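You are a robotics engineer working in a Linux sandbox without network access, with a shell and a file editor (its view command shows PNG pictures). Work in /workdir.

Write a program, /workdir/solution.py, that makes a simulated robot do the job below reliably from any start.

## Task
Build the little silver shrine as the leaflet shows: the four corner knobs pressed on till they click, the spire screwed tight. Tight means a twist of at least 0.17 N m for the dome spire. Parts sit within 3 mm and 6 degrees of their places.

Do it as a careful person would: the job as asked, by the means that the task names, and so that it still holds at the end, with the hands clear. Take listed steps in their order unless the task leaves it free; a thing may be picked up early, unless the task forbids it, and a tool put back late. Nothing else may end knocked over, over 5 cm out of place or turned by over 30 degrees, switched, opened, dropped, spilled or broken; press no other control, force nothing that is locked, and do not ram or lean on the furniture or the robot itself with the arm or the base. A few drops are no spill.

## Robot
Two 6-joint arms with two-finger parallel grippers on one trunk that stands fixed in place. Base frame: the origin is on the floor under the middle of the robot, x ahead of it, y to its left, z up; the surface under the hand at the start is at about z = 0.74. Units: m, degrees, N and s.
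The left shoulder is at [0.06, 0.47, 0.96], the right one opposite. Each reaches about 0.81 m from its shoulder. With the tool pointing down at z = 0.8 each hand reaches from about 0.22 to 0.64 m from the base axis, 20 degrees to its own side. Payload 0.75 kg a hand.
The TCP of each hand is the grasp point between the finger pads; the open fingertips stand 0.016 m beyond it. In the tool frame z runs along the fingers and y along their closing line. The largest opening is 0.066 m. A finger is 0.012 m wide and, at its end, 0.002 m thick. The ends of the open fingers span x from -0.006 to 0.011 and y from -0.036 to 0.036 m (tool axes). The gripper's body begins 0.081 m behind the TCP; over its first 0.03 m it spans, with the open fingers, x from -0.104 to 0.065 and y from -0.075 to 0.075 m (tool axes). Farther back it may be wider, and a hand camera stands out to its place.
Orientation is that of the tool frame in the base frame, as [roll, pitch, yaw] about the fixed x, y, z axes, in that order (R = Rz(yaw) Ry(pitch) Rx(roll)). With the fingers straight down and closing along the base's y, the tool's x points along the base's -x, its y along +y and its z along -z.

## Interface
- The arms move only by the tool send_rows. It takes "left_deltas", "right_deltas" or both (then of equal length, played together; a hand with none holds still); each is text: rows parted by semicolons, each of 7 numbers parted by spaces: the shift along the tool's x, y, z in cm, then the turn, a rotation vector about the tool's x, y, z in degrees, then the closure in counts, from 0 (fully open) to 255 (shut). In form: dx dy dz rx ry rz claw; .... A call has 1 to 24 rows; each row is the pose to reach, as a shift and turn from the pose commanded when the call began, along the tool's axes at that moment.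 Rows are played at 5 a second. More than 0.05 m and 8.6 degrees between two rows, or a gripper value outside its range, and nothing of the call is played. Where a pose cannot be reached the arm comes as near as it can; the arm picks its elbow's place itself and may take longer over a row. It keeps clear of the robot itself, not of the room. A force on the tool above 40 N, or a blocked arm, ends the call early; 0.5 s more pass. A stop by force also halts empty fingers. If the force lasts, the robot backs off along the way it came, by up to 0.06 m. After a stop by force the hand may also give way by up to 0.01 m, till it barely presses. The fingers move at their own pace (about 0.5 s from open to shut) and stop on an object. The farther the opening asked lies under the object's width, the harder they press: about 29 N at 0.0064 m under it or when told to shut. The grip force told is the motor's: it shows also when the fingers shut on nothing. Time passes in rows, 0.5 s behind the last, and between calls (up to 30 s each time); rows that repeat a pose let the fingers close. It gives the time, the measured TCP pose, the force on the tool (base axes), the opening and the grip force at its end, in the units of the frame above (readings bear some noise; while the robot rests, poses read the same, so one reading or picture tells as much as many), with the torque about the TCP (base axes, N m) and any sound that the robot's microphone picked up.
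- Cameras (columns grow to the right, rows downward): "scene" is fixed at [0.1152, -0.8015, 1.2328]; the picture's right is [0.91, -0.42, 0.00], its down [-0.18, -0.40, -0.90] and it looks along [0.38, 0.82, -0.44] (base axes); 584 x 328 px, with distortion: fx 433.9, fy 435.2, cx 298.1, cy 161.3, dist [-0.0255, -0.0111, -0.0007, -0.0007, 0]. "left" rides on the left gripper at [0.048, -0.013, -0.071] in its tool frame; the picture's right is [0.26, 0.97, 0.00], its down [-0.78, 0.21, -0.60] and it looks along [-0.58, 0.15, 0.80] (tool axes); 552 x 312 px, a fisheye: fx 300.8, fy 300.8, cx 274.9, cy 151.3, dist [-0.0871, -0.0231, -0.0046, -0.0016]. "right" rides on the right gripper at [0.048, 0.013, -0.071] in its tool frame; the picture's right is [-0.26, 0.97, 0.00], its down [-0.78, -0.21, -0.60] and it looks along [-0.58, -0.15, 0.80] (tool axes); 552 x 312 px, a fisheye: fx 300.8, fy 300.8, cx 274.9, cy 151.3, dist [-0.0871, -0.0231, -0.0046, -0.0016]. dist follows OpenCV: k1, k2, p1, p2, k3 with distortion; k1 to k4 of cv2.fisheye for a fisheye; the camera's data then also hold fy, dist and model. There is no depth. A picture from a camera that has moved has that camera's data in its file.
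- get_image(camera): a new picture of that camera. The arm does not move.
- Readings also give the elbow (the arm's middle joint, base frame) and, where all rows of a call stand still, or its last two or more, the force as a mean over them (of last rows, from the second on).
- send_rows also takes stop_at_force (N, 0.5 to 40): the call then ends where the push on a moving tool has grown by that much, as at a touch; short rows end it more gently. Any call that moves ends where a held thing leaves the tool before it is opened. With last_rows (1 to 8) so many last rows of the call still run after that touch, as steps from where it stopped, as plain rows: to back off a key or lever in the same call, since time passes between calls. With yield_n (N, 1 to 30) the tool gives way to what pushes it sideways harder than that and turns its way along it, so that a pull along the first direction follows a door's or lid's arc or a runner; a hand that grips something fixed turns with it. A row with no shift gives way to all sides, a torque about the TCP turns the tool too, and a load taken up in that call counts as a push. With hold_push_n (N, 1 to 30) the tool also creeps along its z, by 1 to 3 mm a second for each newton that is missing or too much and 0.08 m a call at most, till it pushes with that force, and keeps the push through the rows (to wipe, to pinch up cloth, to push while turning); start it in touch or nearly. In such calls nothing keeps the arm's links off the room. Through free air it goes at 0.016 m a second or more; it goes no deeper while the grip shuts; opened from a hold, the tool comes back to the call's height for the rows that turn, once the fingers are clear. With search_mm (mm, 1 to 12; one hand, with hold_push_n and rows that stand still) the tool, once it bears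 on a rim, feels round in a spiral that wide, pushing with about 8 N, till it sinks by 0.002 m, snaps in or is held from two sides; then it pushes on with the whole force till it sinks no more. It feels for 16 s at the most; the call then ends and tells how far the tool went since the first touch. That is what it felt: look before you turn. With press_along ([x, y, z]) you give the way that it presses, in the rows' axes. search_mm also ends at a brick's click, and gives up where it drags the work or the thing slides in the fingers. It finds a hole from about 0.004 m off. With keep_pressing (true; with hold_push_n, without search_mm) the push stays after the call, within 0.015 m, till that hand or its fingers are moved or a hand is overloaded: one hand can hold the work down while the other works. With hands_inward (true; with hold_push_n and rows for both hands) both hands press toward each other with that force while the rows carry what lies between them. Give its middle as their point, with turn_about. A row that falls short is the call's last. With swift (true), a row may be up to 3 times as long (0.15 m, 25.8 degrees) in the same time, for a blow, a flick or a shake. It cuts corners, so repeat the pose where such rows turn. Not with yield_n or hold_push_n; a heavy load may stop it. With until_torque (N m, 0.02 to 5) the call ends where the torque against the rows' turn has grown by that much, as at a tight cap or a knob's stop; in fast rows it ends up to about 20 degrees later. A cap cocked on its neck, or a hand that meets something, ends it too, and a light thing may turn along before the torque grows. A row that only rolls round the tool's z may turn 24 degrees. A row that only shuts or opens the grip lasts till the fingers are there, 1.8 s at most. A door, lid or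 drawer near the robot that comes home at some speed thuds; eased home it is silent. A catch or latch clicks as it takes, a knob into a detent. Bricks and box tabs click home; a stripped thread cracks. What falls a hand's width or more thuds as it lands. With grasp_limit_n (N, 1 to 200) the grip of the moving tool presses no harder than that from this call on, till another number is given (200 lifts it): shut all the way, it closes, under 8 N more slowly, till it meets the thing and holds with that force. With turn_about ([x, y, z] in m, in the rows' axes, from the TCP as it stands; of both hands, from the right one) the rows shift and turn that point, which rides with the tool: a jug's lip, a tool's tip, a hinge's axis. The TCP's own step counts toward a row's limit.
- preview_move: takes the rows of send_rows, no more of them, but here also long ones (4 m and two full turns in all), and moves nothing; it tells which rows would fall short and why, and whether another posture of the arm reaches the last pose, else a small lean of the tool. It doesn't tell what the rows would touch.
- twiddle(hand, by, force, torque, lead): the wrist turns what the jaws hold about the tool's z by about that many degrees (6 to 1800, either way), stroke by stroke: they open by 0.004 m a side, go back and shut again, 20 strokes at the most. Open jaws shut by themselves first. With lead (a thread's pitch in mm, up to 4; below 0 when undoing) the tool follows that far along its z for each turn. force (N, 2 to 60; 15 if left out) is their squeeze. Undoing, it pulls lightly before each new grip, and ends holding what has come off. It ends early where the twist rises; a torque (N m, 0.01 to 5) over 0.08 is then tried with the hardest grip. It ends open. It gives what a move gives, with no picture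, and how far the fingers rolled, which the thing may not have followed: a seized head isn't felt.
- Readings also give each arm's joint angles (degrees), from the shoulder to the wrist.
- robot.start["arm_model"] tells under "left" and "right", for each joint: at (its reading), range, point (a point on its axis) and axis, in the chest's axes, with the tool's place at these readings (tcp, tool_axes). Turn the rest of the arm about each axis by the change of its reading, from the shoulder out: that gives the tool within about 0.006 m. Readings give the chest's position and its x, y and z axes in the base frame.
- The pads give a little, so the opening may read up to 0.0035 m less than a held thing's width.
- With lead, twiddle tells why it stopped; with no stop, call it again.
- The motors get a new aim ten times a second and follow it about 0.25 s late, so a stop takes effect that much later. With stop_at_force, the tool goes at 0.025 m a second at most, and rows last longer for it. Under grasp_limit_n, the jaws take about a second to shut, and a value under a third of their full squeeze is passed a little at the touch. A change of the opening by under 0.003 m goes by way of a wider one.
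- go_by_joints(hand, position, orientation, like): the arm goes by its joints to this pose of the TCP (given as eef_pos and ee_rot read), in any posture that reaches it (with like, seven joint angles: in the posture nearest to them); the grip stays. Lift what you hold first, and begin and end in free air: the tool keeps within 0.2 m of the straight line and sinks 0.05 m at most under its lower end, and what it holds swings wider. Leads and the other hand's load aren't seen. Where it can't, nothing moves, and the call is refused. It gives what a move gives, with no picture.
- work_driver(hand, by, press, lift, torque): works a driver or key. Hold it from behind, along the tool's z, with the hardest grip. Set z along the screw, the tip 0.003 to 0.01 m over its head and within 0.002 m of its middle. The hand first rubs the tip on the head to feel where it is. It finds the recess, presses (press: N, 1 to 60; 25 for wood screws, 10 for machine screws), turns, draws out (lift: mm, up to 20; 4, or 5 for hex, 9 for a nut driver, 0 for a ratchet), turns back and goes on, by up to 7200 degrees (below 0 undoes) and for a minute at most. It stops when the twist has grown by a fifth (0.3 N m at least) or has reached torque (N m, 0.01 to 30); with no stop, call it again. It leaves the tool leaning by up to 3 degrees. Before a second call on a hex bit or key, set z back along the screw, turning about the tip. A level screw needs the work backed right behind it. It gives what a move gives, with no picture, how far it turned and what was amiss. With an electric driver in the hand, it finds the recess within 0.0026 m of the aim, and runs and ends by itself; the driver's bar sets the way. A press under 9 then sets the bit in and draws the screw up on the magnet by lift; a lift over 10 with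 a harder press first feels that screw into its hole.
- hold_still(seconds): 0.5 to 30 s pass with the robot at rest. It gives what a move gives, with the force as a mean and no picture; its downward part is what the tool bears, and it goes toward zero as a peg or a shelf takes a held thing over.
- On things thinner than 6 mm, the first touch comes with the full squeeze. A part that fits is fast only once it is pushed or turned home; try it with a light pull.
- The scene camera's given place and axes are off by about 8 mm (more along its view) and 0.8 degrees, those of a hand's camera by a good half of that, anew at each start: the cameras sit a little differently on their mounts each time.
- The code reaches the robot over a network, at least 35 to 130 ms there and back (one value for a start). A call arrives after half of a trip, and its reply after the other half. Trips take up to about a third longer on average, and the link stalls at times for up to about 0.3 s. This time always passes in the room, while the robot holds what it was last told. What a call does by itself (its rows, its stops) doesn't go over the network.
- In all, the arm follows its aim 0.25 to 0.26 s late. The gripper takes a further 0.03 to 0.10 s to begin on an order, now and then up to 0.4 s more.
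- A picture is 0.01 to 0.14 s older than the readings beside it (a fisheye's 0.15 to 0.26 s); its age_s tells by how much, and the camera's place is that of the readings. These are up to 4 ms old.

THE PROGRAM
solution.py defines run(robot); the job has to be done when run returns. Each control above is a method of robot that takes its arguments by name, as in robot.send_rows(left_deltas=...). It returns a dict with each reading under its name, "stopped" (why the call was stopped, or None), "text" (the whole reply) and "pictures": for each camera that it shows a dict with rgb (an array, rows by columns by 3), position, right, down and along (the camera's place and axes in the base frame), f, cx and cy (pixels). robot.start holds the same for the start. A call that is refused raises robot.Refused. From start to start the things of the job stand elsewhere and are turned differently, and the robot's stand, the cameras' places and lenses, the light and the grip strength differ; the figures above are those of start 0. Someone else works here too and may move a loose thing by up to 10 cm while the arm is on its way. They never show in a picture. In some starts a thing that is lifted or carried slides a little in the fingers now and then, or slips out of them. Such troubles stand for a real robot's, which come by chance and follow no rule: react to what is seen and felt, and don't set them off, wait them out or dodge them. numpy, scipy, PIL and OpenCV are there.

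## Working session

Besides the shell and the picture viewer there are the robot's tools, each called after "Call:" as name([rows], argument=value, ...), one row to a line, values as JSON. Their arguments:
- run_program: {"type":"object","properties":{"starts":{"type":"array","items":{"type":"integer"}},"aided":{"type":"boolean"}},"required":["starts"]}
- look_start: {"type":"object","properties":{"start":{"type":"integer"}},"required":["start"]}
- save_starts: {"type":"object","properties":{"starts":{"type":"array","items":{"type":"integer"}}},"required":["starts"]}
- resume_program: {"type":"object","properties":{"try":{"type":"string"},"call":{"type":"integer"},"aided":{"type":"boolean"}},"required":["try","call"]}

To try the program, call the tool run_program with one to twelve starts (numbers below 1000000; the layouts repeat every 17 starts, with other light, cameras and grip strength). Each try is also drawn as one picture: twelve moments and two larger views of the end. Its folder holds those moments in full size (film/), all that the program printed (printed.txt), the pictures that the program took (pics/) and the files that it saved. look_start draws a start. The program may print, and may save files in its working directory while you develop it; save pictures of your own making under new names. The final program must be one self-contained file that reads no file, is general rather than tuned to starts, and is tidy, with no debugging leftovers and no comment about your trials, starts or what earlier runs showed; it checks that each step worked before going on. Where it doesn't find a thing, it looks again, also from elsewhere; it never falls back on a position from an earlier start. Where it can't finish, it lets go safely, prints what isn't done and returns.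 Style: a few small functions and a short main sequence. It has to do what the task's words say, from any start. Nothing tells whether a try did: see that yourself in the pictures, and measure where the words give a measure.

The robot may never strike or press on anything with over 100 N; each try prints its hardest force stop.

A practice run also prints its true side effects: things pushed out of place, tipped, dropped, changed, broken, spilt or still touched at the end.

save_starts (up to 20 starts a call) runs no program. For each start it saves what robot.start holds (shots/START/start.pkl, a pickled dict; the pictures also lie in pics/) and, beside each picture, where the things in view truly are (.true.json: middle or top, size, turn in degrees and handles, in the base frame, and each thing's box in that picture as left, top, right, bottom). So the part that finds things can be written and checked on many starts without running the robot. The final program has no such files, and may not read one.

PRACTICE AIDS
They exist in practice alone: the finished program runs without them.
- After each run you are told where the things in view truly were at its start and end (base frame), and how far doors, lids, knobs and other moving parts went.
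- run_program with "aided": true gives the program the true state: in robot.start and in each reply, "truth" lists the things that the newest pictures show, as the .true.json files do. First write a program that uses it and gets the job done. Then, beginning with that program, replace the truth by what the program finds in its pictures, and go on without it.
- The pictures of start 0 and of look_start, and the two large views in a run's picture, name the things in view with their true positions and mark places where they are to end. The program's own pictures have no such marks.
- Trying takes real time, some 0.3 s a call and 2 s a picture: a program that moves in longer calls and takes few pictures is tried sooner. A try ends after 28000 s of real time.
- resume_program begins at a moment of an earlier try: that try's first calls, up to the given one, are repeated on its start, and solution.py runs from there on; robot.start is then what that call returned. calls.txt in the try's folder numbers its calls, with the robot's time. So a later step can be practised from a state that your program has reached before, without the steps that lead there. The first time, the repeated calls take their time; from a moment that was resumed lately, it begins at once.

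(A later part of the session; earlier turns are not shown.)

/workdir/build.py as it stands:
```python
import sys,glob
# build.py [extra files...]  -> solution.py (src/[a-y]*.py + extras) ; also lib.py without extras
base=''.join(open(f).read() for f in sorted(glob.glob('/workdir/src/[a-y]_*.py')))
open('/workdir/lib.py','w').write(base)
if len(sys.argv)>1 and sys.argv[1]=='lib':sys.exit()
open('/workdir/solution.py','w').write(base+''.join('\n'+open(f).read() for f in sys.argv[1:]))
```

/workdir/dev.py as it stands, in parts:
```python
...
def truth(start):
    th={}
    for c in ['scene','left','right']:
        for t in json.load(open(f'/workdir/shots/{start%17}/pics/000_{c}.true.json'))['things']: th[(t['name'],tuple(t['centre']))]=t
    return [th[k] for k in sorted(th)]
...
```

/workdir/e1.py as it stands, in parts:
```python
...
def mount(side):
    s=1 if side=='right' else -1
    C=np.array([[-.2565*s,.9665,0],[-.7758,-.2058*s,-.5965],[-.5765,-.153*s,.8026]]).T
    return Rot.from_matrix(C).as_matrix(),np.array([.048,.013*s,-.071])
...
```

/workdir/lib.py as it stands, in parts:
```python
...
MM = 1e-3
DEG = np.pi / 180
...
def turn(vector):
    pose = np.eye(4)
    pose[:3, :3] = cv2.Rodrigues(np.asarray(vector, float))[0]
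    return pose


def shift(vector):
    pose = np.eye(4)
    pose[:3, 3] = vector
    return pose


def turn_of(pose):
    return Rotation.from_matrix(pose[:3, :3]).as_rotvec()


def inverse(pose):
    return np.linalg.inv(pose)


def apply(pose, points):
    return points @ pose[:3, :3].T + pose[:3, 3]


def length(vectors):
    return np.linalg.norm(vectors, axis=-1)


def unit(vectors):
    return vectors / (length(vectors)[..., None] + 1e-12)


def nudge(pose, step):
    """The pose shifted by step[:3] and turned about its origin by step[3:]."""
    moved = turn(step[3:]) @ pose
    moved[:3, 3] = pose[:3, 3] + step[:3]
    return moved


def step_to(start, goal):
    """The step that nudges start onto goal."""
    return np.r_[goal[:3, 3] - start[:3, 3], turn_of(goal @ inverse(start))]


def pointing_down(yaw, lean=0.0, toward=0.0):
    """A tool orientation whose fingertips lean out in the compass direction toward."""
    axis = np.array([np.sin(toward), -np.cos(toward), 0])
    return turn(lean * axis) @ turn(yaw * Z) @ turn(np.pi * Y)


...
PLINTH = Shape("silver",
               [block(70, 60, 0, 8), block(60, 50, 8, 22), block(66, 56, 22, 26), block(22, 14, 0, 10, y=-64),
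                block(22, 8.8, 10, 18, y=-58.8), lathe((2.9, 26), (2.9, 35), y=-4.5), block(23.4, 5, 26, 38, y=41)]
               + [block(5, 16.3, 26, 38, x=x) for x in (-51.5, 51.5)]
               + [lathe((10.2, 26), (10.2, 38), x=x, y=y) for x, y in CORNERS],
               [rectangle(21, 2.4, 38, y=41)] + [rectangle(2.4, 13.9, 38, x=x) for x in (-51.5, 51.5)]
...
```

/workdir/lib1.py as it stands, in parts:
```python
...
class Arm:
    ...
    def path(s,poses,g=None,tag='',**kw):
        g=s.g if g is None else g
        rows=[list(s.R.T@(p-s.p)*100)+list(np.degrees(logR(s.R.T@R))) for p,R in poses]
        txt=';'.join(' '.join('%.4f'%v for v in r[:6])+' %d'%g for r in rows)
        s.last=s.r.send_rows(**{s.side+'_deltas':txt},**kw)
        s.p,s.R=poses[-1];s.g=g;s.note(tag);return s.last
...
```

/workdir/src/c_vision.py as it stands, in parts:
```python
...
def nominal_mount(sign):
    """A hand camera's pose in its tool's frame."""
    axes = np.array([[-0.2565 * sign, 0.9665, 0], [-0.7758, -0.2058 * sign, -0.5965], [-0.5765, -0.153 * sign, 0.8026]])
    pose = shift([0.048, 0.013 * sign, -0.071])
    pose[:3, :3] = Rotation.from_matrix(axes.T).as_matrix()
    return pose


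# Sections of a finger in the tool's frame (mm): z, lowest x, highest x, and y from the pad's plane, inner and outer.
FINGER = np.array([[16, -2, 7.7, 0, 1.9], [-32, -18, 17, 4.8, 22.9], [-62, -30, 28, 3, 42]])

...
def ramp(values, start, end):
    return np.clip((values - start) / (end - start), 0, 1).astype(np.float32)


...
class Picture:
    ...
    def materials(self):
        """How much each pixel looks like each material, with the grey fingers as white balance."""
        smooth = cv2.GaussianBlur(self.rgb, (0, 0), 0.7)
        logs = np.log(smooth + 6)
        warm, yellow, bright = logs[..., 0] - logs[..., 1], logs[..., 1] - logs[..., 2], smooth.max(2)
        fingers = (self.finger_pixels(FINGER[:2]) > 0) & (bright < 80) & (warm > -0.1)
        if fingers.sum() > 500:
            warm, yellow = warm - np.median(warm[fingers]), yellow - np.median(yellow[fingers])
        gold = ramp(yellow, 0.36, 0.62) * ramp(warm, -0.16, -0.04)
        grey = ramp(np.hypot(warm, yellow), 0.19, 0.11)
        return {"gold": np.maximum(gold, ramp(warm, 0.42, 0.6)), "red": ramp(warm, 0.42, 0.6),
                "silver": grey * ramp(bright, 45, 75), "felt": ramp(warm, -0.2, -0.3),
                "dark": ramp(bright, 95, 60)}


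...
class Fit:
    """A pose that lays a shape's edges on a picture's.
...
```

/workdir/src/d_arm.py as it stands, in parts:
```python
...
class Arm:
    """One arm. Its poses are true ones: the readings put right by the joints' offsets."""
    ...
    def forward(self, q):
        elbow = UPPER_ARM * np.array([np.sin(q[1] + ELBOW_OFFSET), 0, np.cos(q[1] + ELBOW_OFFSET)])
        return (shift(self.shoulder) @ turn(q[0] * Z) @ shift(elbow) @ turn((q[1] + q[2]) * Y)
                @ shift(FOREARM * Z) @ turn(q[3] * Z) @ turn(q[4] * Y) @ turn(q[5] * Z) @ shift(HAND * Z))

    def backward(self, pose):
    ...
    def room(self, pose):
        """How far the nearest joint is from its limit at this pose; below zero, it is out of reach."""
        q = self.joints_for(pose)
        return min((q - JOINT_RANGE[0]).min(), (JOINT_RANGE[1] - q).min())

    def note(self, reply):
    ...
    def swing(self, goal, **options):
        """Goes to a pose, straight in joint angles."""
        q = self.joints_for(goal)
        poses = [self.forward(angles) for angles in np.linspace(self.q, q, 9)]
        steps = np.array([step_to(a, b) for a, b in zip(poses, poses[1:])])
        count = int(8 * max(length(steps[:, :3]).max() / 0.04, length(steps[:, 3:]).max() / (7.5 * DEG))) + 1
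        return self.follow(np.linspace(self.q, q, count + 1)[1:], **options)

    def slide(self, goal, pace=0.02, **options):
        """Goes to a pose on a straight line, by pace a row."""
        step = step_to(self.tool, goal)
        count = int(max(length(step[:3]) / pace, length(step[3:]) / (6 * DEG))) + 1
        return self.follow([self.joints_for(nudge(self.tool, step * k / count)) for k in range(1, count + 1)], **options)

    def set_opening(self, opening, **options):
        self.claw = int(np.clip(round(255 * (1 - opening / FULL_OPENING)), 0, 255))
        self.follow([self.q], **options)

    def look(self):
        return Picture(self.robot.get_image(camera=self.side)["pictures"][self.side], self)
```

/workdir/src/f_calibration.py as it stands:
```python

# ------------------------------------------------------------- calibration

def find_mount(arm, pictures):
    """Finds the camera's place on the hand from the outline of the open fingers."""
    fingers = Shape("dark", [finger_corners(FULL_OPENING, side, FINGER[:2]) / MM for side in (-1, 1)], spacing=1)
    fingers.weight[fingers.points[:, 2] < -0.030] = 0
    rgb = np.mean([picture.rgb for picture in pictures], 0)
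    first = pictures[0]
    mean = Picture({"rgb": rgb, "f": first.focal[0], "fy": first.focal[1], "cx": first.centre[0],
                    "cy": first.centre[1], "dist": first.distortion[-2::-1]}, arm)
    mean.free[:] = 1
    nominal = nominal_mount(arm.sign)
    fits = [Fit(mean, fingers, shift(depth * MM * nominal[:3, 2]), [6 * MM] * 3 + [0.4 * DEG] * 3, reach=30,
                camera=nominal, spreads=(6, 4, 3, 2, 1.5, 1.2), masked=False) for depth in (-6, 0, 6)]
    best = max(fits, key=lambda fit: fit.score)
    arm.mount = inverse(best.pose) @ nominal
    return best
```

```bash
cd /workdir; export OMP_NUM_THREADS=1; python3 - <<'E'
s=open('src/c_vision.py').read()
s=s.replace("[[16, -2, 7.7, 0, 1.9], [-32, -18, 17, 4.8, 22.9], [-62, -30, 28, 3, 42]]","[[16, -1.8, 8.1, 0.1, 1.9], [-32, -19.2, 17.6, 4.9, 23], [-62, -30, 28, 5, 42]]")
s=s.replace("grey = ramp(np.hypot(warm, yellow), 0.19, 0.11)","grey = np.maximum(ramp(np.hypot(warm, yellow), 0.18, 0.10), ramp(smooth.min(2), 190, 220))")
open('src/c_vision.py','w').write(s)
s=open('src/d_arm.py').read()
s=s.replace('''    def look(self):''','''    def viewing(self, point, orientation, distance):
        """The tool's pose from which the point shows at that distance, just above the fingertips."""
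        sight = self.mount[:3, 3] + distance * unit(np.array([-0.42, -0.11 * self.sign, 0.9]))
        return shift(point) @ orientation @ shift(-sight)

    def bearing(self, point):
        """The compass direction from the shoulder to a point."""
        return np.arctan2(point[1] - self.shoulder[1], point[0] - self.shoulder[0])

    def look(self):''')
open('src/d_arm.py','w').write(s)
s=open('src/f_calibration.py').read()
s+='''
def find_offsets(arms, sightings, places):
    """Finds the joints' offsets from sightings (picture, landmark's name, its pose in the camera's frame).

    places holds a guess of each landmark's pose, and is put right.
    """
    names = sorted({name for _, name, _ in sightings})
    guesses = [places[name] for name in names]
    expected = np.tile(np.r_[0, 1.0 * DEG, np.zeros(7)], len(arms))
    scale = np.r_[np.tile([0.7 * DEG, 0.7 * DEG, 0.7 * DEG, 2 * DEG, 2 * DEG, 2 * DEG, 2 * MM, 2 * MM, 5 * MM], len(arms)),
                  np.tile([0.05, 0.05, 1 * MM, 0.3 * DEG, 0.3 * DEG, 0.3], len(names))]

    def misses(scaled):
        values = scaled * scale
        for arm, part in zip(arms, (values[:len(expected)] + expected).reshape(-1, 9)):
            arm.offsets, arm.base_error = part[:6], part[6:]
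        for name, guess, step in zip(names, guesses, values[len(expected):].reshape(-1, 6)):
            places[name] = nudge(guess, step)
        errors = [step_to(inverse(picture.pose) @ places[name], seen)
                  / (np.array([MM, MM, 1.5 * MM, 0.6 * DEG, 0.6 * DEG, 0.4 * DEG]) * max(1, length(seen[:3, 3]) / 0.22) ** 2)
                  for picture, name, seen in sightings]
        return np.r_[np.ravel(errors), scaled]

    result = misses(least_squares(misses, np.zeros(len(scale)), loss="soft_l1", max_nfev=25).x)
    for arm in arms:
        arm.note(arm.reply)
    return result[:-len(scale)].reshape(-1, 6)

'''
open('src/f_calibration.py','w').write(s)
E
cat > hook.py <<'E'

# ---- development only
import pickle, time
np.set_printoptions(precision=2, suppress=True, linewidth=200)
LOG = []
def vec(T): return np.r_[T[:3,3]/MM, turn_of(T)/DEG]
def extra(r): return [l for l in r['text'].split('\n') if not l.startswith(('left_','right_','chest','time_s','left j','right j','truth'))]
def tag(name, **kw): LOG.append(dict(call='tag', name=name, **kw))
class Tap:
    def __init__(s, robot): s.robot = robot; s.start = robot.start; s.Refused = robot.Refused; s.n = 0; LOG.append(dict(call='start', reply={k: v for k, v in robot.start.items()}))
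    def __getattr__(s, name):
        def call(**kw):
            s.n += 1
            r = getattr(s.robot, name)(**kw); LOG.append(dict(call=name, n=s.n, args=kw, reply=r))
            e = extra(r)
            if name != 'get_image' and (e or r.get('stopped')): print('   #%d' % s.n, name, r.get('stopped'), e)
            return r
        return call
_look = Arm.look
def look(self):
    p = _look(self); LOG[-1].update(side=self.side, q=self.q, opening=self.opening, offsets=self.offsets, base=self.base_error, mount=self.mount); p.n = LOG[-1]['n']; return p
Arm.look = look
def logged(main):
    def run(robot):
        t = time.process_time()
        try: main(Tap(robot))
        finally:
            print('cpu', round(time.process_time() - t, 1), 'calls', LOG[-1].get('n')); pickle.dump(LOG, open('log.pkl', 'wb'))
    return run
E
cat > x_data.py <<'E'
def truths(robot):
    out = {}
    for t in robot.start['truth']: out.setdefault(t['name'].split()[-1], []).append(shift([*t['centre'][:2], t['foot_top_z'][0]]) @ turn(t['yaw']*DEG*Z))
    out['plinth'] = [out['plinth'][0] @ shift([0, .009, 0])]
    return out
def park(a): a.swing(shift([.27, -.42*a.sign, 1.06]) @ pointing_down(0))
def cal(arms, place):
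    S = []
    for a in arms:
        c = place[:3, 3]; b = a.bearing(c); pics = []
        for yaw, lean, tw in ((-90,10,0),(-50,25,0),(0,0,0),(0,30,0),(50,10,40),(100,15,0),(150,20,-30)):
            for d, more in ((.21,0),(.24,10),(.28,15),(.32,25),(.38,35),(.44,45)):
                P = a.viewing(c + .02*Z, pointing_down(b + yaw*DEG*a.sign, min(lean+more,55)*DEG, b + tw*DEG), d)
                if a.room(P) > 0 and P[2,3] > .92: break
            else: continue
            if not pics: a.swing(shift((max(0, 1.0-P[2,3]))*Z) @ P)
            a.swing(P, rest=2); pics.append(a.look())
        f = find_mount(a, pics); print(a.side, 'mount', round(f.score, 2), step_to(nominal_mount(a.sign), a.mount)/MM)
        for p in pics:
            f = Fit(p, PLINTH, place, [.02]*3 + [4*DEG]*3, reach=36, spreads=(6,4,3,2,1.3,1.1)); print(p.n, round(f.score,2), round(f.seen,2), step_to(place, f.pose)/([MM]*3+[DEG]*3))
            if f.score > .4: S.append((p, 'plinth', inverse(p.pose) @ f.pose))
        a.swing(shift(.06*Z) @ a.tool) if a.room(shift(.06*Z) @ a.tool) > 0 else 0
        park(a)
    places = {'plinth': place}
    r = find_offsets(arms, S, places); print(r)
    for a in arms: print(a.offsets/DEG, a.base_error/MM)
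    d = place @ inverse(places['plinth']); print('plinth', vec(place), vec(places['plinth']))
    return places['plinth'][:3,3] - place[:3,3]
def settle(a, P):
    for k in range(3):
        e = step_to(a.tool, P)
        if length(e[:3]) < .7*MM: break
        a.slide(P, rest=1)
    print('    settle', k, step_to(a.tool, P)/([MM]*3+[DEG]*3))
@logged
def run(robot):
    A, B = arms = Arm(robot, 'right'), Arm(robot, 'left'); T = truths(robot); print({k: len(v) for k, v in T.items()})
    park(B); off = cal(arms, T['plinth'][0]); off[2] = 0
    for name, h, w, yaw in (('pillar', 98, 30, None), ('panel', 78, 24, 90), ('railing', 42, 24, 90), ('knob', 21, 32, None), ('spire', 21, 42, None), ('seat', 21, 62, None), ('dome', 21, 66, None), ('roof', 24, 66, None)):
        best = None
        for P in T.get(name, []):
            c = P[:3, 3] + off + h*MM*Z
            if name == 'knob' and any(length(c[:2]-o[0][:2,3]) < .07 for k, v in T.items() for o in zip(v) if k != 'knob'): continue
            for a in arms:
                for lean in (0, 10, 20):
                    b = a.bearing(c); G = shift(c) @ pointing_down(b if yaw is None else yaw*DEG*a.sign, lean*DEG, b if yaw is None else np.pi/2*a.sign)
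                    if a.room(G) > 0 and a.room(shift(.1*Z) @ G) > 0 and best is None: best = a, G
        if best is None: print('skip', name); continue
        a, G = best; o = B if a is A else A; print(name, a.side, vec(G)); tag(name, G=G, P=P)
        high = shift([0, 0, 1.0 - G[2,3]]) @ G
        while a.room(high) < 0: high = shift(.02*unit(a.shoulder - high[:3,3])*[1,1,0]) @ high
        a.claw = round(255*(1 - w/66.1)); a.swing(high); a.slide(shift(.07*Z) @ G, rest=2); a.look()
        a.slide(shift(.035*Z) @ G, rest=1); settle(a, shift(.035*Z) @ G); a.look(); a.slide(G, pace=.01, rest=1); print('    at', step_to(a.tool, G)/([MM]*3+[DEG]*3), a.force); a.look()
        a.set_opening(0, rest=3); print('    shut', a.opening, a.reply[a.side+'_grasp_force'], step_to(a.tool, G)/([MM]*3+[DEG]*3)); a.look()
        a.slide(shift(.04*Z) @ G, pace=.01, rest=1); a.look(); a.slide(high); print('    up', a.opening)
        c = np.array([.36, -.02*a.sign, 1.03]); mid = c - {'pillar': .04, 'panel': .03}.get(name, 0)*Z; b = o.bearing(c); d = {'pillar': .17, 'roof': .2, 'panel': .16}.get(name, .135)
        for k, (R, vl) in enumerate(((pointing_down(0), 55), (pointing_down(np.pi/2*a.sign), 55), (pointing_down(0, 60*DEG, np.pi/2*a.sign), 70))):
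            H = shift(c) @ R
            if k == 2: mid = apply(H, Z*(c[2]-mid[2])*1.5)
            V = o.viewing(mid, pointing_down(-np.pi/2*a.sign + np.pi*0, vl*DEG, -np.pi/2*a.sign), d)
            if min(a.room(H), o.room(V)) < 0: print('no view', k, a.room(H), o.room(V)); continue
            a.swing(H, rest=1); o.swing(V, rest=2); tag('side', holder=a.side, tool=a.tool, opening=a.opening); o.look(); a.look()
        park(o); a.swing(high); a.slide(shift(.03*Z) @ G, rest=1); settle(a, shift(.03*Z) @ G); a.slide(shift(.001*Z) @ G, pace=.006, rest=1)
        print('    back', step_to(a.tool, G)/([MM]*3+[DEG]*3), a.force); a.set_opening(w*MM, rest=2); a.slide(shift(.1*Z) @ G); a.swing(high); park(a)
E
python3 build.py hook.py x_data.py; cat > dry.py <<'E'
# kinematic dry run: no physics, blank pictures
import sys,pickle,numpy as np,json,importlib
sys.path.insert(0,'/workdir');import solution as S
from dev import truth
class R:
    Refused=Exception
    def __init__(s,n):
        s.start=pickle.load(open(f'/workdir/shots/{n}/start.pkl','rb'));s.start['truth']=truth(n);s.r={k:v for k,v in s.start.items() if k not in('pictures',)};s.P={};s.t=0
        for h in('left','right'):
            P=S.shift(s.r[h+'_eef_pos']);P[:3,:3]=S.Rotation.from_euler('xyz',s.r[h+'_ee_rot'],degrees=True).as_matrix();s.P[h]=P
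        s.A={h:S.Arm(s,h) for h in s.P}
    def out(s):
        for h,P in s.P.items():
            P=s.A[h].forward(s.A[h].backward(P)+S.JOINT_SAG);s.r[h+'_eef_pos']=P[:3,3].tolist();s.r[h+'_ee_rot']=S.Rotation.from_matrix(P[:3,:3]).as_euler('xyz',degrees=True).tolist()
        s.t+=.7;return dict(s.r,text='',stopped=None)
    def go_by_joints(s,hand,position,orientation):
        P=S.shift(position);P[:3,:3]=S.Rotation.from_euler('xyz',orientation,degrees=True).as_matrix();s.P[hand]=P;return s.out()
    def send_rows(s,**kw):
        for h in s.P:
            if h+'_deltas' in kw:
                rows=np.array([r.split() for r in kw[h+'_deltas'].split(';')],float);assert len(rows)<=24;prev=s.P[h];s.t+=.2*len(rows)
                for r in rows:
                    P=s.P[h]@S.shift(r[:3]/100)@S.turn(r[3:6]*S.DEG);e=S.step_to(prev,P);assert S.length(e[:3])<.05 and S.length(e[3:])<8.6*S.DEG,e;prev=P
                    if s.A[h].room(P)<-.1:print('LIMIT',h,s.A[h].backward(P)/S.DEG)
                s.P[h]=P;s.r[h+'_gripper_width']=.0661*(1-r[6]/255)
        return s.out()
    def get_image(s,camera):return dict(pictures={camera:s.start['pictures'][camera]},text='')
r=R(int(sys.argv[1]));import os;os.chdir('/tmp');S.run(r);print('time',r.t)
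E
python3 dry.py 0 | grep -v '^    ' | tail -50
```

```text
   #191 send_rows None ['']
   #193 send_rows None ['']
   #195 send_rows None ['']
   #197 send_rows None ['']
   #199 send_rows None ['']
no view 0 -0.0866159230995075 0.6037954948359332
no view 1 -0.0866159230995075 0.6037954948359332
   #200 send_rows None ['']
   #201 send_rows None ['']
   #202 send_rows None ['']
   #205 send_rows None ['']
   #206 send_rows None ['']
   #207 send_rows None ['']
   #208 send_rows None ['']
   #209 send_rows None ['']
   #210 send_rows None ['']
   #211 send_rows None ['']
   #212 send_rows None ['']
   #213 send_rows None ['']
   #214 send_rows None ['']
   #215 send_rows None ['']
roof left [577.    77.   776.    51.32 152.39  -9.05]
   #216 send_rows None ['']
   #217 send_rows None ['']
   #219 send_rows None ['']
   #220 send_rows None ['']
   #221 send_rows None ['']
   #222 send_rows None ['']
   #224 send_rows None ['']
   #226 send_rows None ['']
   #228 send_rows None ['']
   #230 send_rows None ['']
no view 0 -0.07950819361599981 0.6920452221960136
no view 1 -0.07950819361599981 0.6920452221960136
   #231 send_rows None ['']
   #232 send_rows None ['']
   #233 send_rows None ['']
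   #236 send_rows None ['']
   #237 send_rows None ['']
   #238 send_rows None ['']
   #239 send_rows None ['']
   #240 send_rows None ['']
   #241 send_rows None ['']
   #242 send_rows None ['']
   #243 send_rows None ['']
   #244 send_rows None ['']
   #245 send_rows None ['']
   #246 send_rows None ['']
cpu 6.4 calls 246
time 427.9999999999984
```

```bash
cd /workdir; export OMP_NUM_THREADS=1; sed -i 's/c = np.array(\[.36, -.02\*a.sign, 1.03\])/c = np.array([.36, -.07*a.sign, 1.0])/' x_data.py; sed -i "s/if not l.startswith((/if l and not l.startswith((/" hook.py; python3 build.py hook.py x_data.py; for s in 0 8 9 10; do python3 dry.py $s | grep -v '^    ' | grep -v '^[0-9]\|^ \[' | tail -13; done; python3 - <<'E'
from dev import *
for s in(0,8,9,10,11,12):print(s,[(t['name'].split()[-1],*t['centre'][:2]) for t in truth(s) if 'pillar' not in t['name']])
E
```

```text
[0. 1. 0. 0. 0. 0.] [0. 0. 0.]
[0. 1. 0. 0. 0. 0.] [0. 0. 0.]
plinth [ 379.91 -177.95  752.      0.      0.    116.  ] [ 379.91 -177.95  752.      0.      0.    116.  ]
pillar right [ 375.   -350.    851.    -32.58  177.03    0.  ]
panel right [ 565.   -290.    831.   -127.28  127.28    0.  ]
railing right [ 580.   -385.    795.   -127.28  127.28    0.  ]
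skip knob
spire right [443.   -42.   773.   -73.45 164.33   0.  ]
seat left [438.    74.   773.    70.78 165.5   -0.  ]
dome right [314.   109.   773.   -88.88 136.07  15.67]
roof left [577.    77.   776.    51.32 152.39  -9.05]
cpu 8.0 calls 297
time 490.49999999999824
[0. 1. 0. 0. 0. 0.] [0. 0. 0.]
[0. 1. 0. 0. 0. 0.] [0. 0. 0.]
plinth [ 395. -150.  752.    0.    0.  -90.] [ 395. -150.  752.    0.    0.  -90.]
pillar right [ 325.   -350.    851.    -37.98  175.95    0.  ]
panel right [ 515.   -290.    831.   -127.28  127.28    0.  ]
railing right [ 530.   -385.    795.   -127.28  127.28    0.  ]
knob right [ 266.   -439.    773.    -13.43  179.5     0.  ]
spire left [572.    63.   773.    53.01 151.87  -9.35]
seat right [ 500.   -181.    773.    -51.57  172.45    0.  ]
dome right [265.   134.   773.   -94.9  132.42  16.73]
roof left [454.    62.   776.    70.33 165.69  -0.  ]
cpu 8.0 calls 335
time 546.9999999999987
[0. 1. 0. 0. 0. 0.] [0. 0. 0.]
[0. 1. 0. 0. 0. 0.] [0. 0. 0.]
plinth [ 441.72  -95.83  752.     -0.     -0.   -169.  ] [ 441.72  -95.83  752.     -0.     -0.   -169.  ]
pillar right [ 325.   -350.    851.    -37.94  175.96    0.  ]
panel right [ 515.   -290.    831.   -127.28  127.28    0.  ]
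railing right [ 530.   -385.    795.   -127.28  127.28    0.  ]
knob right [ 287.   -202.    773.    -75.66  163.33    0.  ]
spire right [274.   -96.   773.   -90.28 155.72   0.  ]
seat left [378.   123.   773.    72.49 164.76  -0.  ]
dome right [290.    10.   773.   -95.9  152.33   0.  ]
roof left [475.    85.   776.    65.76 167.56  -0.  ]
cpu 8.3 calls 334
time 545.6999999999987
[0. 1. 0. 0. 0. 0.] [0. 0. 0.]
[0. 1. 0. 0. 0. 0.] [0. 0. 0.]
plinth [ 340.2  -183.87  752.      0.      0.    102.  ] [ 340.2  -183.87  752.      0.      0.    102.  ]
pillar right [ 325.   -350.    851.    -37.97  175.95    0.  ]
panel right [ 515.   -290.    831.   -127.28  127.28    0.  ]
railing right [ 530.   -385.    795.   -127.28  127.28    0.  ]
knob right [ 424.   -510.    761.      9.84  179.73   -0.  ]
spire right [298.   -65.   773.   -89.39 156.24   0.  ]
seat right [ 570.   -203.    773.    -42.98  174.79    0.  ]
dome right [389.   -28.   773.   -80.78 160.86   0.  ]
roof right [356.    94.   776.   -83.92 138.84  14.8 ]
cpu 8.3 calls 335
time 550.9999999999989
0 [('panel', 0.565, -0.29), ('knob', 0.411, -0.315), ('knob', 0.439, -0.383), ('knob', 0.477, -0.357), ('knob', 0.596, -0.282), ('spire', 0.443, -0.042), ('dome', 0.314, 0.109), ('seat', 0.438, 0.074), ('plinth', 0.388, -0.174), ('roof', 0.577, 0.077), ('railing', 0.58, -0.385), ('railing', 0.59, -0.035)]
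8 [('panel', 0.515, -0.29), ('knob', 0.266, -0.439), ('knob', 0.486, -0.24), ('knob', 0.57, -0.395), ('knob', 0.573, -0.14), ('spire', 0.572, 0.063), ('dome', 0.265, 0.134), ('seat', 0.5, -0.181), ('plinth', 0.386, -0.15), ('roof', 0.454, 0.062), ('railing', 0.53, -0.385), ('railing', 0.54, -0.035)]
9 [('panel', 0.515, -0.29), ('knob', 0.287, -0.202), ('knob', 0.31, -0.255), ('knob', 0.358, -0.325), ('knob', 0.446, -0.299), ('spire', 0.274, -0.096), ('dome', 0.29, 0.01), ('seat', 0.378, 0.123), ('plinth', 0.44, -0.087), ('roof', 0.475, 0.085), ('railing', 0.53, -0.385), ('railing', 0.54, -0.035)]
10 [('panel', 0.515, -0.29), ('knob', 0.397, -0.406), ('knob', 0.424, -0.51), ('knob', 0.441, -0.437), ('knob', 0.464, -0.141), ('spire', 0.298, -0.065), ('dome', 0.389, -0.028), ('seat', 0.57, -0.203), ('plinth', 0.349, -0.182), ('roof', 0.356, 0.094), ('railing', 0.53, -0.385), ('railing', 0.54, -0.035)]
11 [('panel', 0.515, -0.29), ('knob', 0.272, -0.325), ('knob', 0.292, -0.383), ('knob', 0.456, -0.391), ('knob', 0.467, -0.28), ('spire', 0.26, -0.126), ('dome', 0.279, 0.2), ('seat', 0.402, -0.024), ('plinth', 0.382, -0.146), ('roof', 0.532, 0.079), ('railing', 0.53, -0.385), ('railing', 0.54, -0.035)]
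12 [('panel', 0.565, -0.29), ('knob', 0.296, -0.238), ('knob', 0.351, -0.255), ('knob', 0.359, -0.516), ('knob', 0.605, -0.243), ('spire', 0.332, 0.123), ('dome', 0.439, 0.208), ('seat', 0.412, -0.022), ('plinth', 0.442, -0.147), ('roof', 0.449, 0.082), ('railing', 0.58, -0.385), ('railing', 0.59, -0.035)]
```

Call:
run_program(starts=[8,9,10], aided=true)

```text
start 8: the program crashed; ended at 503 s after 315 calls; force stops 2, the hardest at 40 N; side effects: shrine roof is still touched; picture: runs/007_start8/film.png
truly, at the start (base frame, m): shrine plinth middle [0.386, -0.15, 0.771], turned -90.0 degrees; lotus seat middle [0.5, -0.181, 0.762], turned -78.0 degrees; arched panel middle [0.515, -0.29, 0.796], turned -90.0 degrees; side railing middle [0.53, -0.385, 0.775], turned -90.0 degrees; side railing middle [0.54, -0.035, 0.775], turned -90.0 degrees; shrine pillar middle [0.325, -0.29, 0.81], turned -90.0 degrees; shrine pillar middle [0.325, -0.35, 0.81], turned -90.0 degrees; shrine pillar middle [0.395, -0.29, 0.81], turned -90.0 degrees; shrine pillar middle [0.395, -0.35, 0.81], turned -90.0 degrees; shrine roof middle [0.454, 0.062, 0.787], turned -4.0 degrees; fluted dome middle [0.265, 0.134, 0.771], turned -109.0 degrees; corner knob middle [0.486, -0.24, 0.765], turned -83.0 degrees; corner knob middle [0.57, -0.395, 0.765], turned 85.0 degrees; corner knob middle [0.573, -0.14, 0.765], turned 52.0 degrees; corner knob middle [0.266, -0.439, 0.765], turned -119.0 degrees; dome spire middle [0.572, 0.063, 0.777], turned 88.0 degrees
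truly, at the end (base frame, m): shrine plinth middle [0.365, -0.205, 0.771], turned -95.0 degrees; lotus seat middle [0.503, -0.18, 0.762], turned -87.0 degrees; arched panel middle [0.515, -0.29, 0.796], turned -91.0 degrees; side railing middle [0.53, -0.386, 0.775], turned -90.0 degrees; side railing middle [0.54, -0.035, 0.775], turned -90.0 degrees; shrine pillar middle [0.325, -0.29, 0.81], turned -91.0 degrees; shrine pillar middle [0.325, -0.35, 0.81], turned -90.0 degrees; shrine pillar middle [0.395, -0.29, 0.81], turned -90.0 degrees; shrine pillar middle [0.395, -0.35, 0.81], turned -90.0 degrees; shrine roof middle [0.362, -0.204, 0.923], turned 38.0 degrees; fluted dome middle [0.264, 0.135, 0.771], turned -108.0 degrees; corner knob middle [0.486, -0.24, 0.765], turned -83.0 degrees; corner knob middle [0.57, -0.395, 0.765], turned 85.0 degrees; corner knob middle [0.57, -0.142, 0.765], turned 52.0 degrees; corner knob middle [0.266, -0.439, 0.765], turned -119.0 degrees; dome spire middle [0.57, 0.062, 0.777], turned 86.0 degrees
 pose is now the measured one ['stops so far: 1, the hardest at 40 N', 'stopped in row 4 (right hand): the force on the tool passed its limit at 40 N (the readings are from after the stop); the commanded pose is now the measured one']
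    up 0.0511
   #307 send_rows stopped in row 7 (right hand): the force on the tool passed its limit at 40 N (the readings are from after the stop); the commanded pose is now the measured one ['stops so far: 2, the hardest at 40 N', 'stopped in row 7 (right hand): the force on the tool passed its limit at 40 N (the readings are from after the stop); the commanded pose is now the measured one']
   #308 send_rows None ['stops so far: 2, the hardest at 40 N']
   #311 send_rows None ['stops so far: 2, the hardest at 40 N']
   #312 send_rows None ['stops so far: 2, the hardest at 40 N']
cpu 10.1 calls 314
Traceback (most recent call last):
  File "solution.py", line 548, in run
    try: main(Tap(robot))
         ~~~~^^^^^^^^^^^^
  File "solution.py", line 614, in run
    a.swing(H, rest=1); o.swing(V, rest=2); tag('side', holder=a.side, tool=a.tool, opening=a.opening); o.look(); a.look()
    ~~~~~~~^^^^^^^^^^^
  File "solution.py", line 437, in swing
    return self.follow(np.linspace(self.q, q, count + 1)[1:], **options)
           ~~~~~~~~~~~^^^^^^^^^^^^^^^^^^^^^^^^^^^^^^^^^^^^^^^^^^^^^^^^^^
  File "solution.py", line 429, in follow
    return all(self.send(aims[first:first + 24], **options) for first in range(0, len(aims), 24))
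  File "solution.py", line 429, in <genexpr>
    return all(self.send(aims[first:first + 24], **options) for first in range(0, len(aims), 24))
               ~~~~~~~~~^^^^^^^^^^^^^^^^^^^^^^^^^^^^^^^^^^^
  File "solution.py", line 412, in send
    reply = self.note(self.robot.send_rows(**{self.side + "_deltas": text}, **options))
                      ~~~~~~~~~~~~~~~~~~~~^^^^^^^^^^^^^^^^^^^^^^^^^^^^^^^^^^^^^^^^^^^^
  File "solution.py", line 536, in call
    r = getattr(s.robot, name)(**kw); LOG.append(dict(call=name, n=s.n, args=kw, reply=r))
Refused: row 1 steps farther than a row can; nothing moved

start 9: the program ran to its end; ended at 545 s after 328 calls; force stops 0; side effects: none; picture: runs/007_start9/film.png
truly, at the start (base frame, m): shrine plinth middle [0.44, -0.087, 0.771], turned -169.0 degrees; lotus seat middle [0.378, 0.123, 0.762], turned 80.0 degrees; arched panel middle [0.515, -0.29, 0.796], turned -90.0 degrees; side railing middle [0.53, -0.385, 0.775], turned -90.0 degrees; side railing middle [0.54, -0.035, 0.775], turned -90.0 degrees; shrine pillar middle [0.325, -0.29, 0.81], turned -90.0 degrees; shrine pillar middle [0.325, -0.35, 0.81], turned -90.0 degrees; shrine pillar middle [0.395, -0.29, 0.81], turned -90.0 degrees; shrine pillar middle [0.395, -0.35, 0.81], turned -90.0 degrees; shrine roof middle [0.475, 0.085, 0.787], turned -90.0 degrees; fluted dome middle [0.29, 0.01, 0.771], turned 41.0 degrees; corner knob middle [0.446, -0.299, 0.765], turned 108.0 degrees; corner knob middle [0.287, -0.202, 0.765], turned 100.0 degrees; corner knob middle [0.31, -0.255, 0.765], turned -94.0 degrees; corner knob middle [0.358, -0.325, 0.765], turned -87.0 degrees; dome spire middle [0.274, -0.096, 0.777], turned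 -14.0 degrees
truly, at the end (base frame, m): shrine plinth middle [0.44, -0.087, 0.771], turned -169.0 degrees; lotus seat middle [0.378, 0.125, 0.762], turned 80.0 degrees; arched panel middle [0.515, -0.29, 0.796], turned -91.0 degrees; side railing middle [0.53, -0.385, 0.775], turned -90.0 degrees; side railing middle [0.54, -0.035, 0.775], turned -90.0 degrees; shrine pillar middle [0.325, -0.29, 0.81], turned -90.0 degrees; shrine pillar middle [0.325, -0.35, 0.81], turned -90.0 degrees; shrine pillar middle [0.395, -0.29, 0.81], turned -90.0 degrees; shrine pillar middle [0.395, -0.35, 0.81], turned -90.0 degrees; shrine roof middle [0.475, 0.083, 0.787], turned -90.0 degrees; fluted dome middle [0.29, 0.01, 0.771], turned 41.0 degrees; corner knob middle [0.446, -0.299, 0.765], turned 108.0 degrees; corner knob middle [0.286, -0.202, 0.765], turned 97.0 degrees; corner knob middle [0.31, -0.255, 0.765], turned -94.0 degrees; dome spire middle [0.271, -0.097, 0.777], turned -14.0 degrees; green work board middle [0.415, -0.15, 0.753], turned -90.0 degrees
ght [ 517.91 -286.68  831.   -127.28  127.28    0.  ]
    settle 2 [ 0.5   0.27  0.99  0.24 -0.13 -0.12]
    at [ 0.07 -0.76  1.28  0.    0.04 -0.53] [2.5 1.4 2.8]
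    shut 0.0027 32.1 [-0.33 -0.56  1.99  0.01  0.04 -0.63]
    up 0.0027
    settle 2 [ 0.52  0.37  0.52  0.15 -0.24 -0.34]
    back [-0.93 -1.07 -0.73  0.08  0.15  0.08] [4.3 2.4 3.6]
railing right [ 532.91 -381.68  795.   -127.28  127.28    0.  ]
    settle 2 [-0.67 -0.35 -0.52 -0.01  0.3   0.03]
    at [ 0.39 -1.03  1.62  0.23  0.09  0.04] [1.6 0.7 3.1]
    shut 0.0025 32.3 [-1.2  -0.98  2.18  0.13  0.59 -0.27]
    up 0.0025
    settle 2 [-0.44 -0.26 -0.52 -0.22  0.49  0.11]
    back [-1.7  -0.83 -1.32 -0.27  0.69  0.14] [6.  1.7 3.5]
knob right [ 289.91 -198.68  773.    -75.64  163.33    0.  ]
    settle 2 [ 1.22  1.    0.92  0.12 -0.32 -0.27]
    at [-0.99  0.27  0.29  0.04  0.23  0.23] [1.4 1.  3.4]
    shut 0.0138 32.7 [-0.7   1.08  1.31  0.12  0.16  0.23]
    up 0.0138
    settle 1 [ 0.28 -0.33  0.35  0.02 -0.27  0.22]
    back [-1.02  0.41 -0.99  0.14  0.03  0.34] [1.3 1.5 4.1]
spire right [276.91 -92.68 773.   -90.12 155.81   0.  ]
    settle 2 [ 1.81  1.92  1.84  0.01 -0.18  0.16]
    at [-0.08 -0.51  0.81  0.2  -0.02  0.18] [-4.3 -7.6  2.7]
    shut 0.0242 32.2 [-2.02 -1.87  0.75 -0.22  0.44  0.07]
    up 0.0242
    settle 0 [ 0.08  0.07  0.03 -0.14  0.15 -0.75]
    back [ 0.72  1.07  0.68 -0.06  0.12  0.07] [1.2 2.8 2.8]
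seat left [380.91 126.32 773.    71.72 165.09  -0.  ]
    settle 2 [-0.84 -0.28  1.13  0.09  0.13  0.12]
    at [ 0.17  0.21  2.49  0.   -0.05 -0.07] [ 2.1 -1.4  6.5]
    shut 0.0388 31.9 [ 1.31  1.14  2.46 -0.14  0.11 -0.07]
    up 0.0388
    settle 2 [-1.89  1.64 -3.02  0.38  0.27  0.03]
    back [ 0.57 -0.53  2.48 -0.14 -0.32 -0.38] [ 0.8 -0.4  5.2]
dome right [292.91  13.32 773.   -95.73 152.43   0.  ]
    settle 2 [-0.14  1.52  2.6   0.28  0.13  0.03]
    at [ 0.84  1.8   2.29  0.09 -0.04 -0.05] [-1.  -3.5  8.4]
    shut 0.0556 32.3 [ 1.75  1.12  2.51  0.01 -0.22 -0.24]
    up 0.0556
    settle 2 [-0.58 -1.28 -0.92 -0.25  0.16 -0.17]
    back [ 0.83  1.71  2.21  0.13 -0.18  0.06] [0.3 1.  5.9]
roof left [477.91  88.32 776.    65.1  167.81  -0.  ]
    settle 2 [-0.72 -0.13  1.05  0.11 -0.03 -0.01]
    at [ 0.25 -2.3   1.01 -0.18 -0.03 -0.08] [-0.7  0.9  9. ]
    shut 0.0498 32.1 [ 0.65 -1.5   0.83 -0.1  -0.1  -0.08]
    up 0.0498
    settle 2 [-1.13  2.19 -0.18  0.02  0.32  0.1 ]
    back [ 0.95  0.39  0.86  0.03 -0.1   0.32] [-7.7  5.6  6.5]
cpu 10.1 calls 328

start 10: the program ran to its end; ended at 530 s after 327 calls; force stops 1, the hardest at 52 N; side effects: none; picture: runs/007_start10/film.png
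truly, at the start (base frame, m): shrine plinth middle [0.349, -0.182, 0.771], turned 102.0 degrees; lotus seat middle [0.57, -0.203, 0.762], turned -160.0 degrees; arched panel middle [0.515, -0.29, 0.796], turned -90.0 degrees; side railing middle [0.53, -0.385, 0.775], turned -90.0 degrees; side railing middle [0.54, -0.035, 0.775], turned -90.0 degrees; shrine pillar middle [0.325, -0.29, 0.81], turned -90.0 degrees; shrine pillar middle [0.325, -0.35, 0.81], turned -90.0 degrees; shrine pillar middle [0.395, -0.29, 0.81], turned -90.0 degrees; shrine pillar middle [0.395, -0.35, 0.81], turned -90.0 degrees; shrine roof middle [0.356, 0.094, 0.787], turned -17.0 degrees; fluted dome middle [0.389, -0.028, 0.771], turned 169.0 degrees; corner knob middle [0.441, -0.437, 0.765], turned -117.0 degrees; corner knob middle [0.397, -0.406, 0.765], turned 102.0 degrees; corner knob middle [0.424, -0.51, 0.753], turned 178.0 degrees; corner knob middle [0.464, -0.141, 0.765], turned 173.0 degrees; dome spire middle [0.298, -0.065, 0.777], turned 69.0 degrees
truly, at the end (base frame, m): shrine plinth middle [0.349, -0.182, 0.771], turned 102.0 degrees; lotus seat middle [0.566, -0.2, 0.762], turned -162.0 degrees; arched panel middle [0.515, -0.289, 0.796], turned -90.0 degrees; side railing middle [0.537, -0.384, 0.788], turned -90.0 degrees; side railing middle [0.54, -0.035, 0.775], turned -90.0 degrees; shrine pillar middle [0.389, -0.27, 0.762], turned -84.0 degrees; shrine pillar middle [0.325, -0.35, 0.81], turned -90.0 degrees; shrine pillar middle [0.395, -0.29, 0.81], turned -90.0 degrees; shrine pillar middle [0.395, -0.35, 0.81], turned -90.0 degrees; shrine roof middle [0.362, 0.117, 0.787], turned -16.0 degrees; fluted dome middle [0.389, -0.022, 0.771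], turned 171.0 degrees; corner knob middle [0.441, -0.435, 0.765], turned -121.0 degrees; corner knob middle [0.397, -0.406, 0.765], turned 102.0 degrees; corner knob middle [0.424, -0.51, 0.753], turned 178.0 degrees; corner knob middle [0.464, -0.141, 0.765], turned 173.0 degrees; dome spire middle [0.298, -0.065, 0.777], turned 70.0 degrees
end_rows None ['stops so far: 1, the hardest at 52 N']
   #287 send_rows None ['stops so far: 1, the hardest at 52 N']
   #288 send_rows None ['right hand out of reach, approached as far as the arm can: row 3 (row 3: the arm is stretched; short by 0.011 m and 1.0 degrees)', 'stops so far: 1, the hardest at 52 N']
   #289 send_rows None ['stops so far: 1, the hardest at 52 N']
roof right [355.95  90.21 776.   -83.73 138.95  14.76]
   #290 send_rows None ['stops so far: 1, the hardest at 52 N']
   #291 send_rows None ['stops so far: 1, the hardest at 52 N']
   #293 send_rows None ['stops so far: 1, the hardest at 52 N']
   #294 send_rows None ['stops so far: 1, the hardest at 52 N']
   #295 send_rows None ['stops so far: 1, the hardest at 52 N']
   #296 send_rows None ['stops so far: 1, the hardest at 52 N']
    settle 2 [ -6.34 -11.5  -18.03  -2.12   1.12   0.02]
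   #298 send_rows None ['stops so far: 1, the hardest at 52 N']
    at [-1.96 -0.94 -3.56 -0.86  0.32  0.18] [-3.3 -3.9  2.2]
   #300 send_rows None ['stops so far: 1, the hardest at 52 N']
    shut 0.0501 24.9 [-2.83 -0.63 -2.84 -0.9   0.22  0.14]
   #302 send_rows None ['stops so far: 1, the hardest at 52 N']
   #304 send_rows None ['stops so far: 1, the hardest at 52 N']
    up 0.0501
   #305 send_rows None ['stops so far: 1, the hardest at 52 N']
   #306 send_rows None ['stops so far: 1, the hardest at 52 N']
   #309 send_rows None ['stops so far: 1, the hardest at 52 N']
   #310 send_rows None ['stops so far: 1, the hardest at 52 N']
   #313 send_rows None ['stops so far: 1, the hardest at 52 N']
   #314 send_rows None ['stops so far: 1, the hardest at 52 N']
   #317 send_rows None ['stops so far: 1, the hardest at 52 N']
   #318 send_rows None ['stops so far: 1, the hardest at 52 N']
   #319 send_rows None ['stops so far: 1, the hardest at 52 N']
   #320 send_rows None ['stops so far: 1, the hardest at 52 N']
   #321 send_rows None ['stops so far: 1, the hardest at 52 N']
   #322 send_rows None ['stops so far: 1, the hardest at 52 N']
    settle 2 [ -1.35  -6.03 -25.97  -2.23   1.16   0.06]
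   #323 send_rows None ['stops so far: 1, the hardest at 52 N']
    back [ -8.19 -20.5  -51.14  -5.03   2.69  -0.36] [-3.7 -7.1 -1.1]
   #324 send_rows None ['stops so far: 1, the hardest at 52 N']
   #325 send_rows None ['stops so far: 1, the hardest at 52 N']
   #326 send_rows None ['stops so far: 1, the hardest at 52 N']
   #327 send_rows None ['stops so far: 1, the hardest at 52 N']
cpu 10.5 calls 327
```

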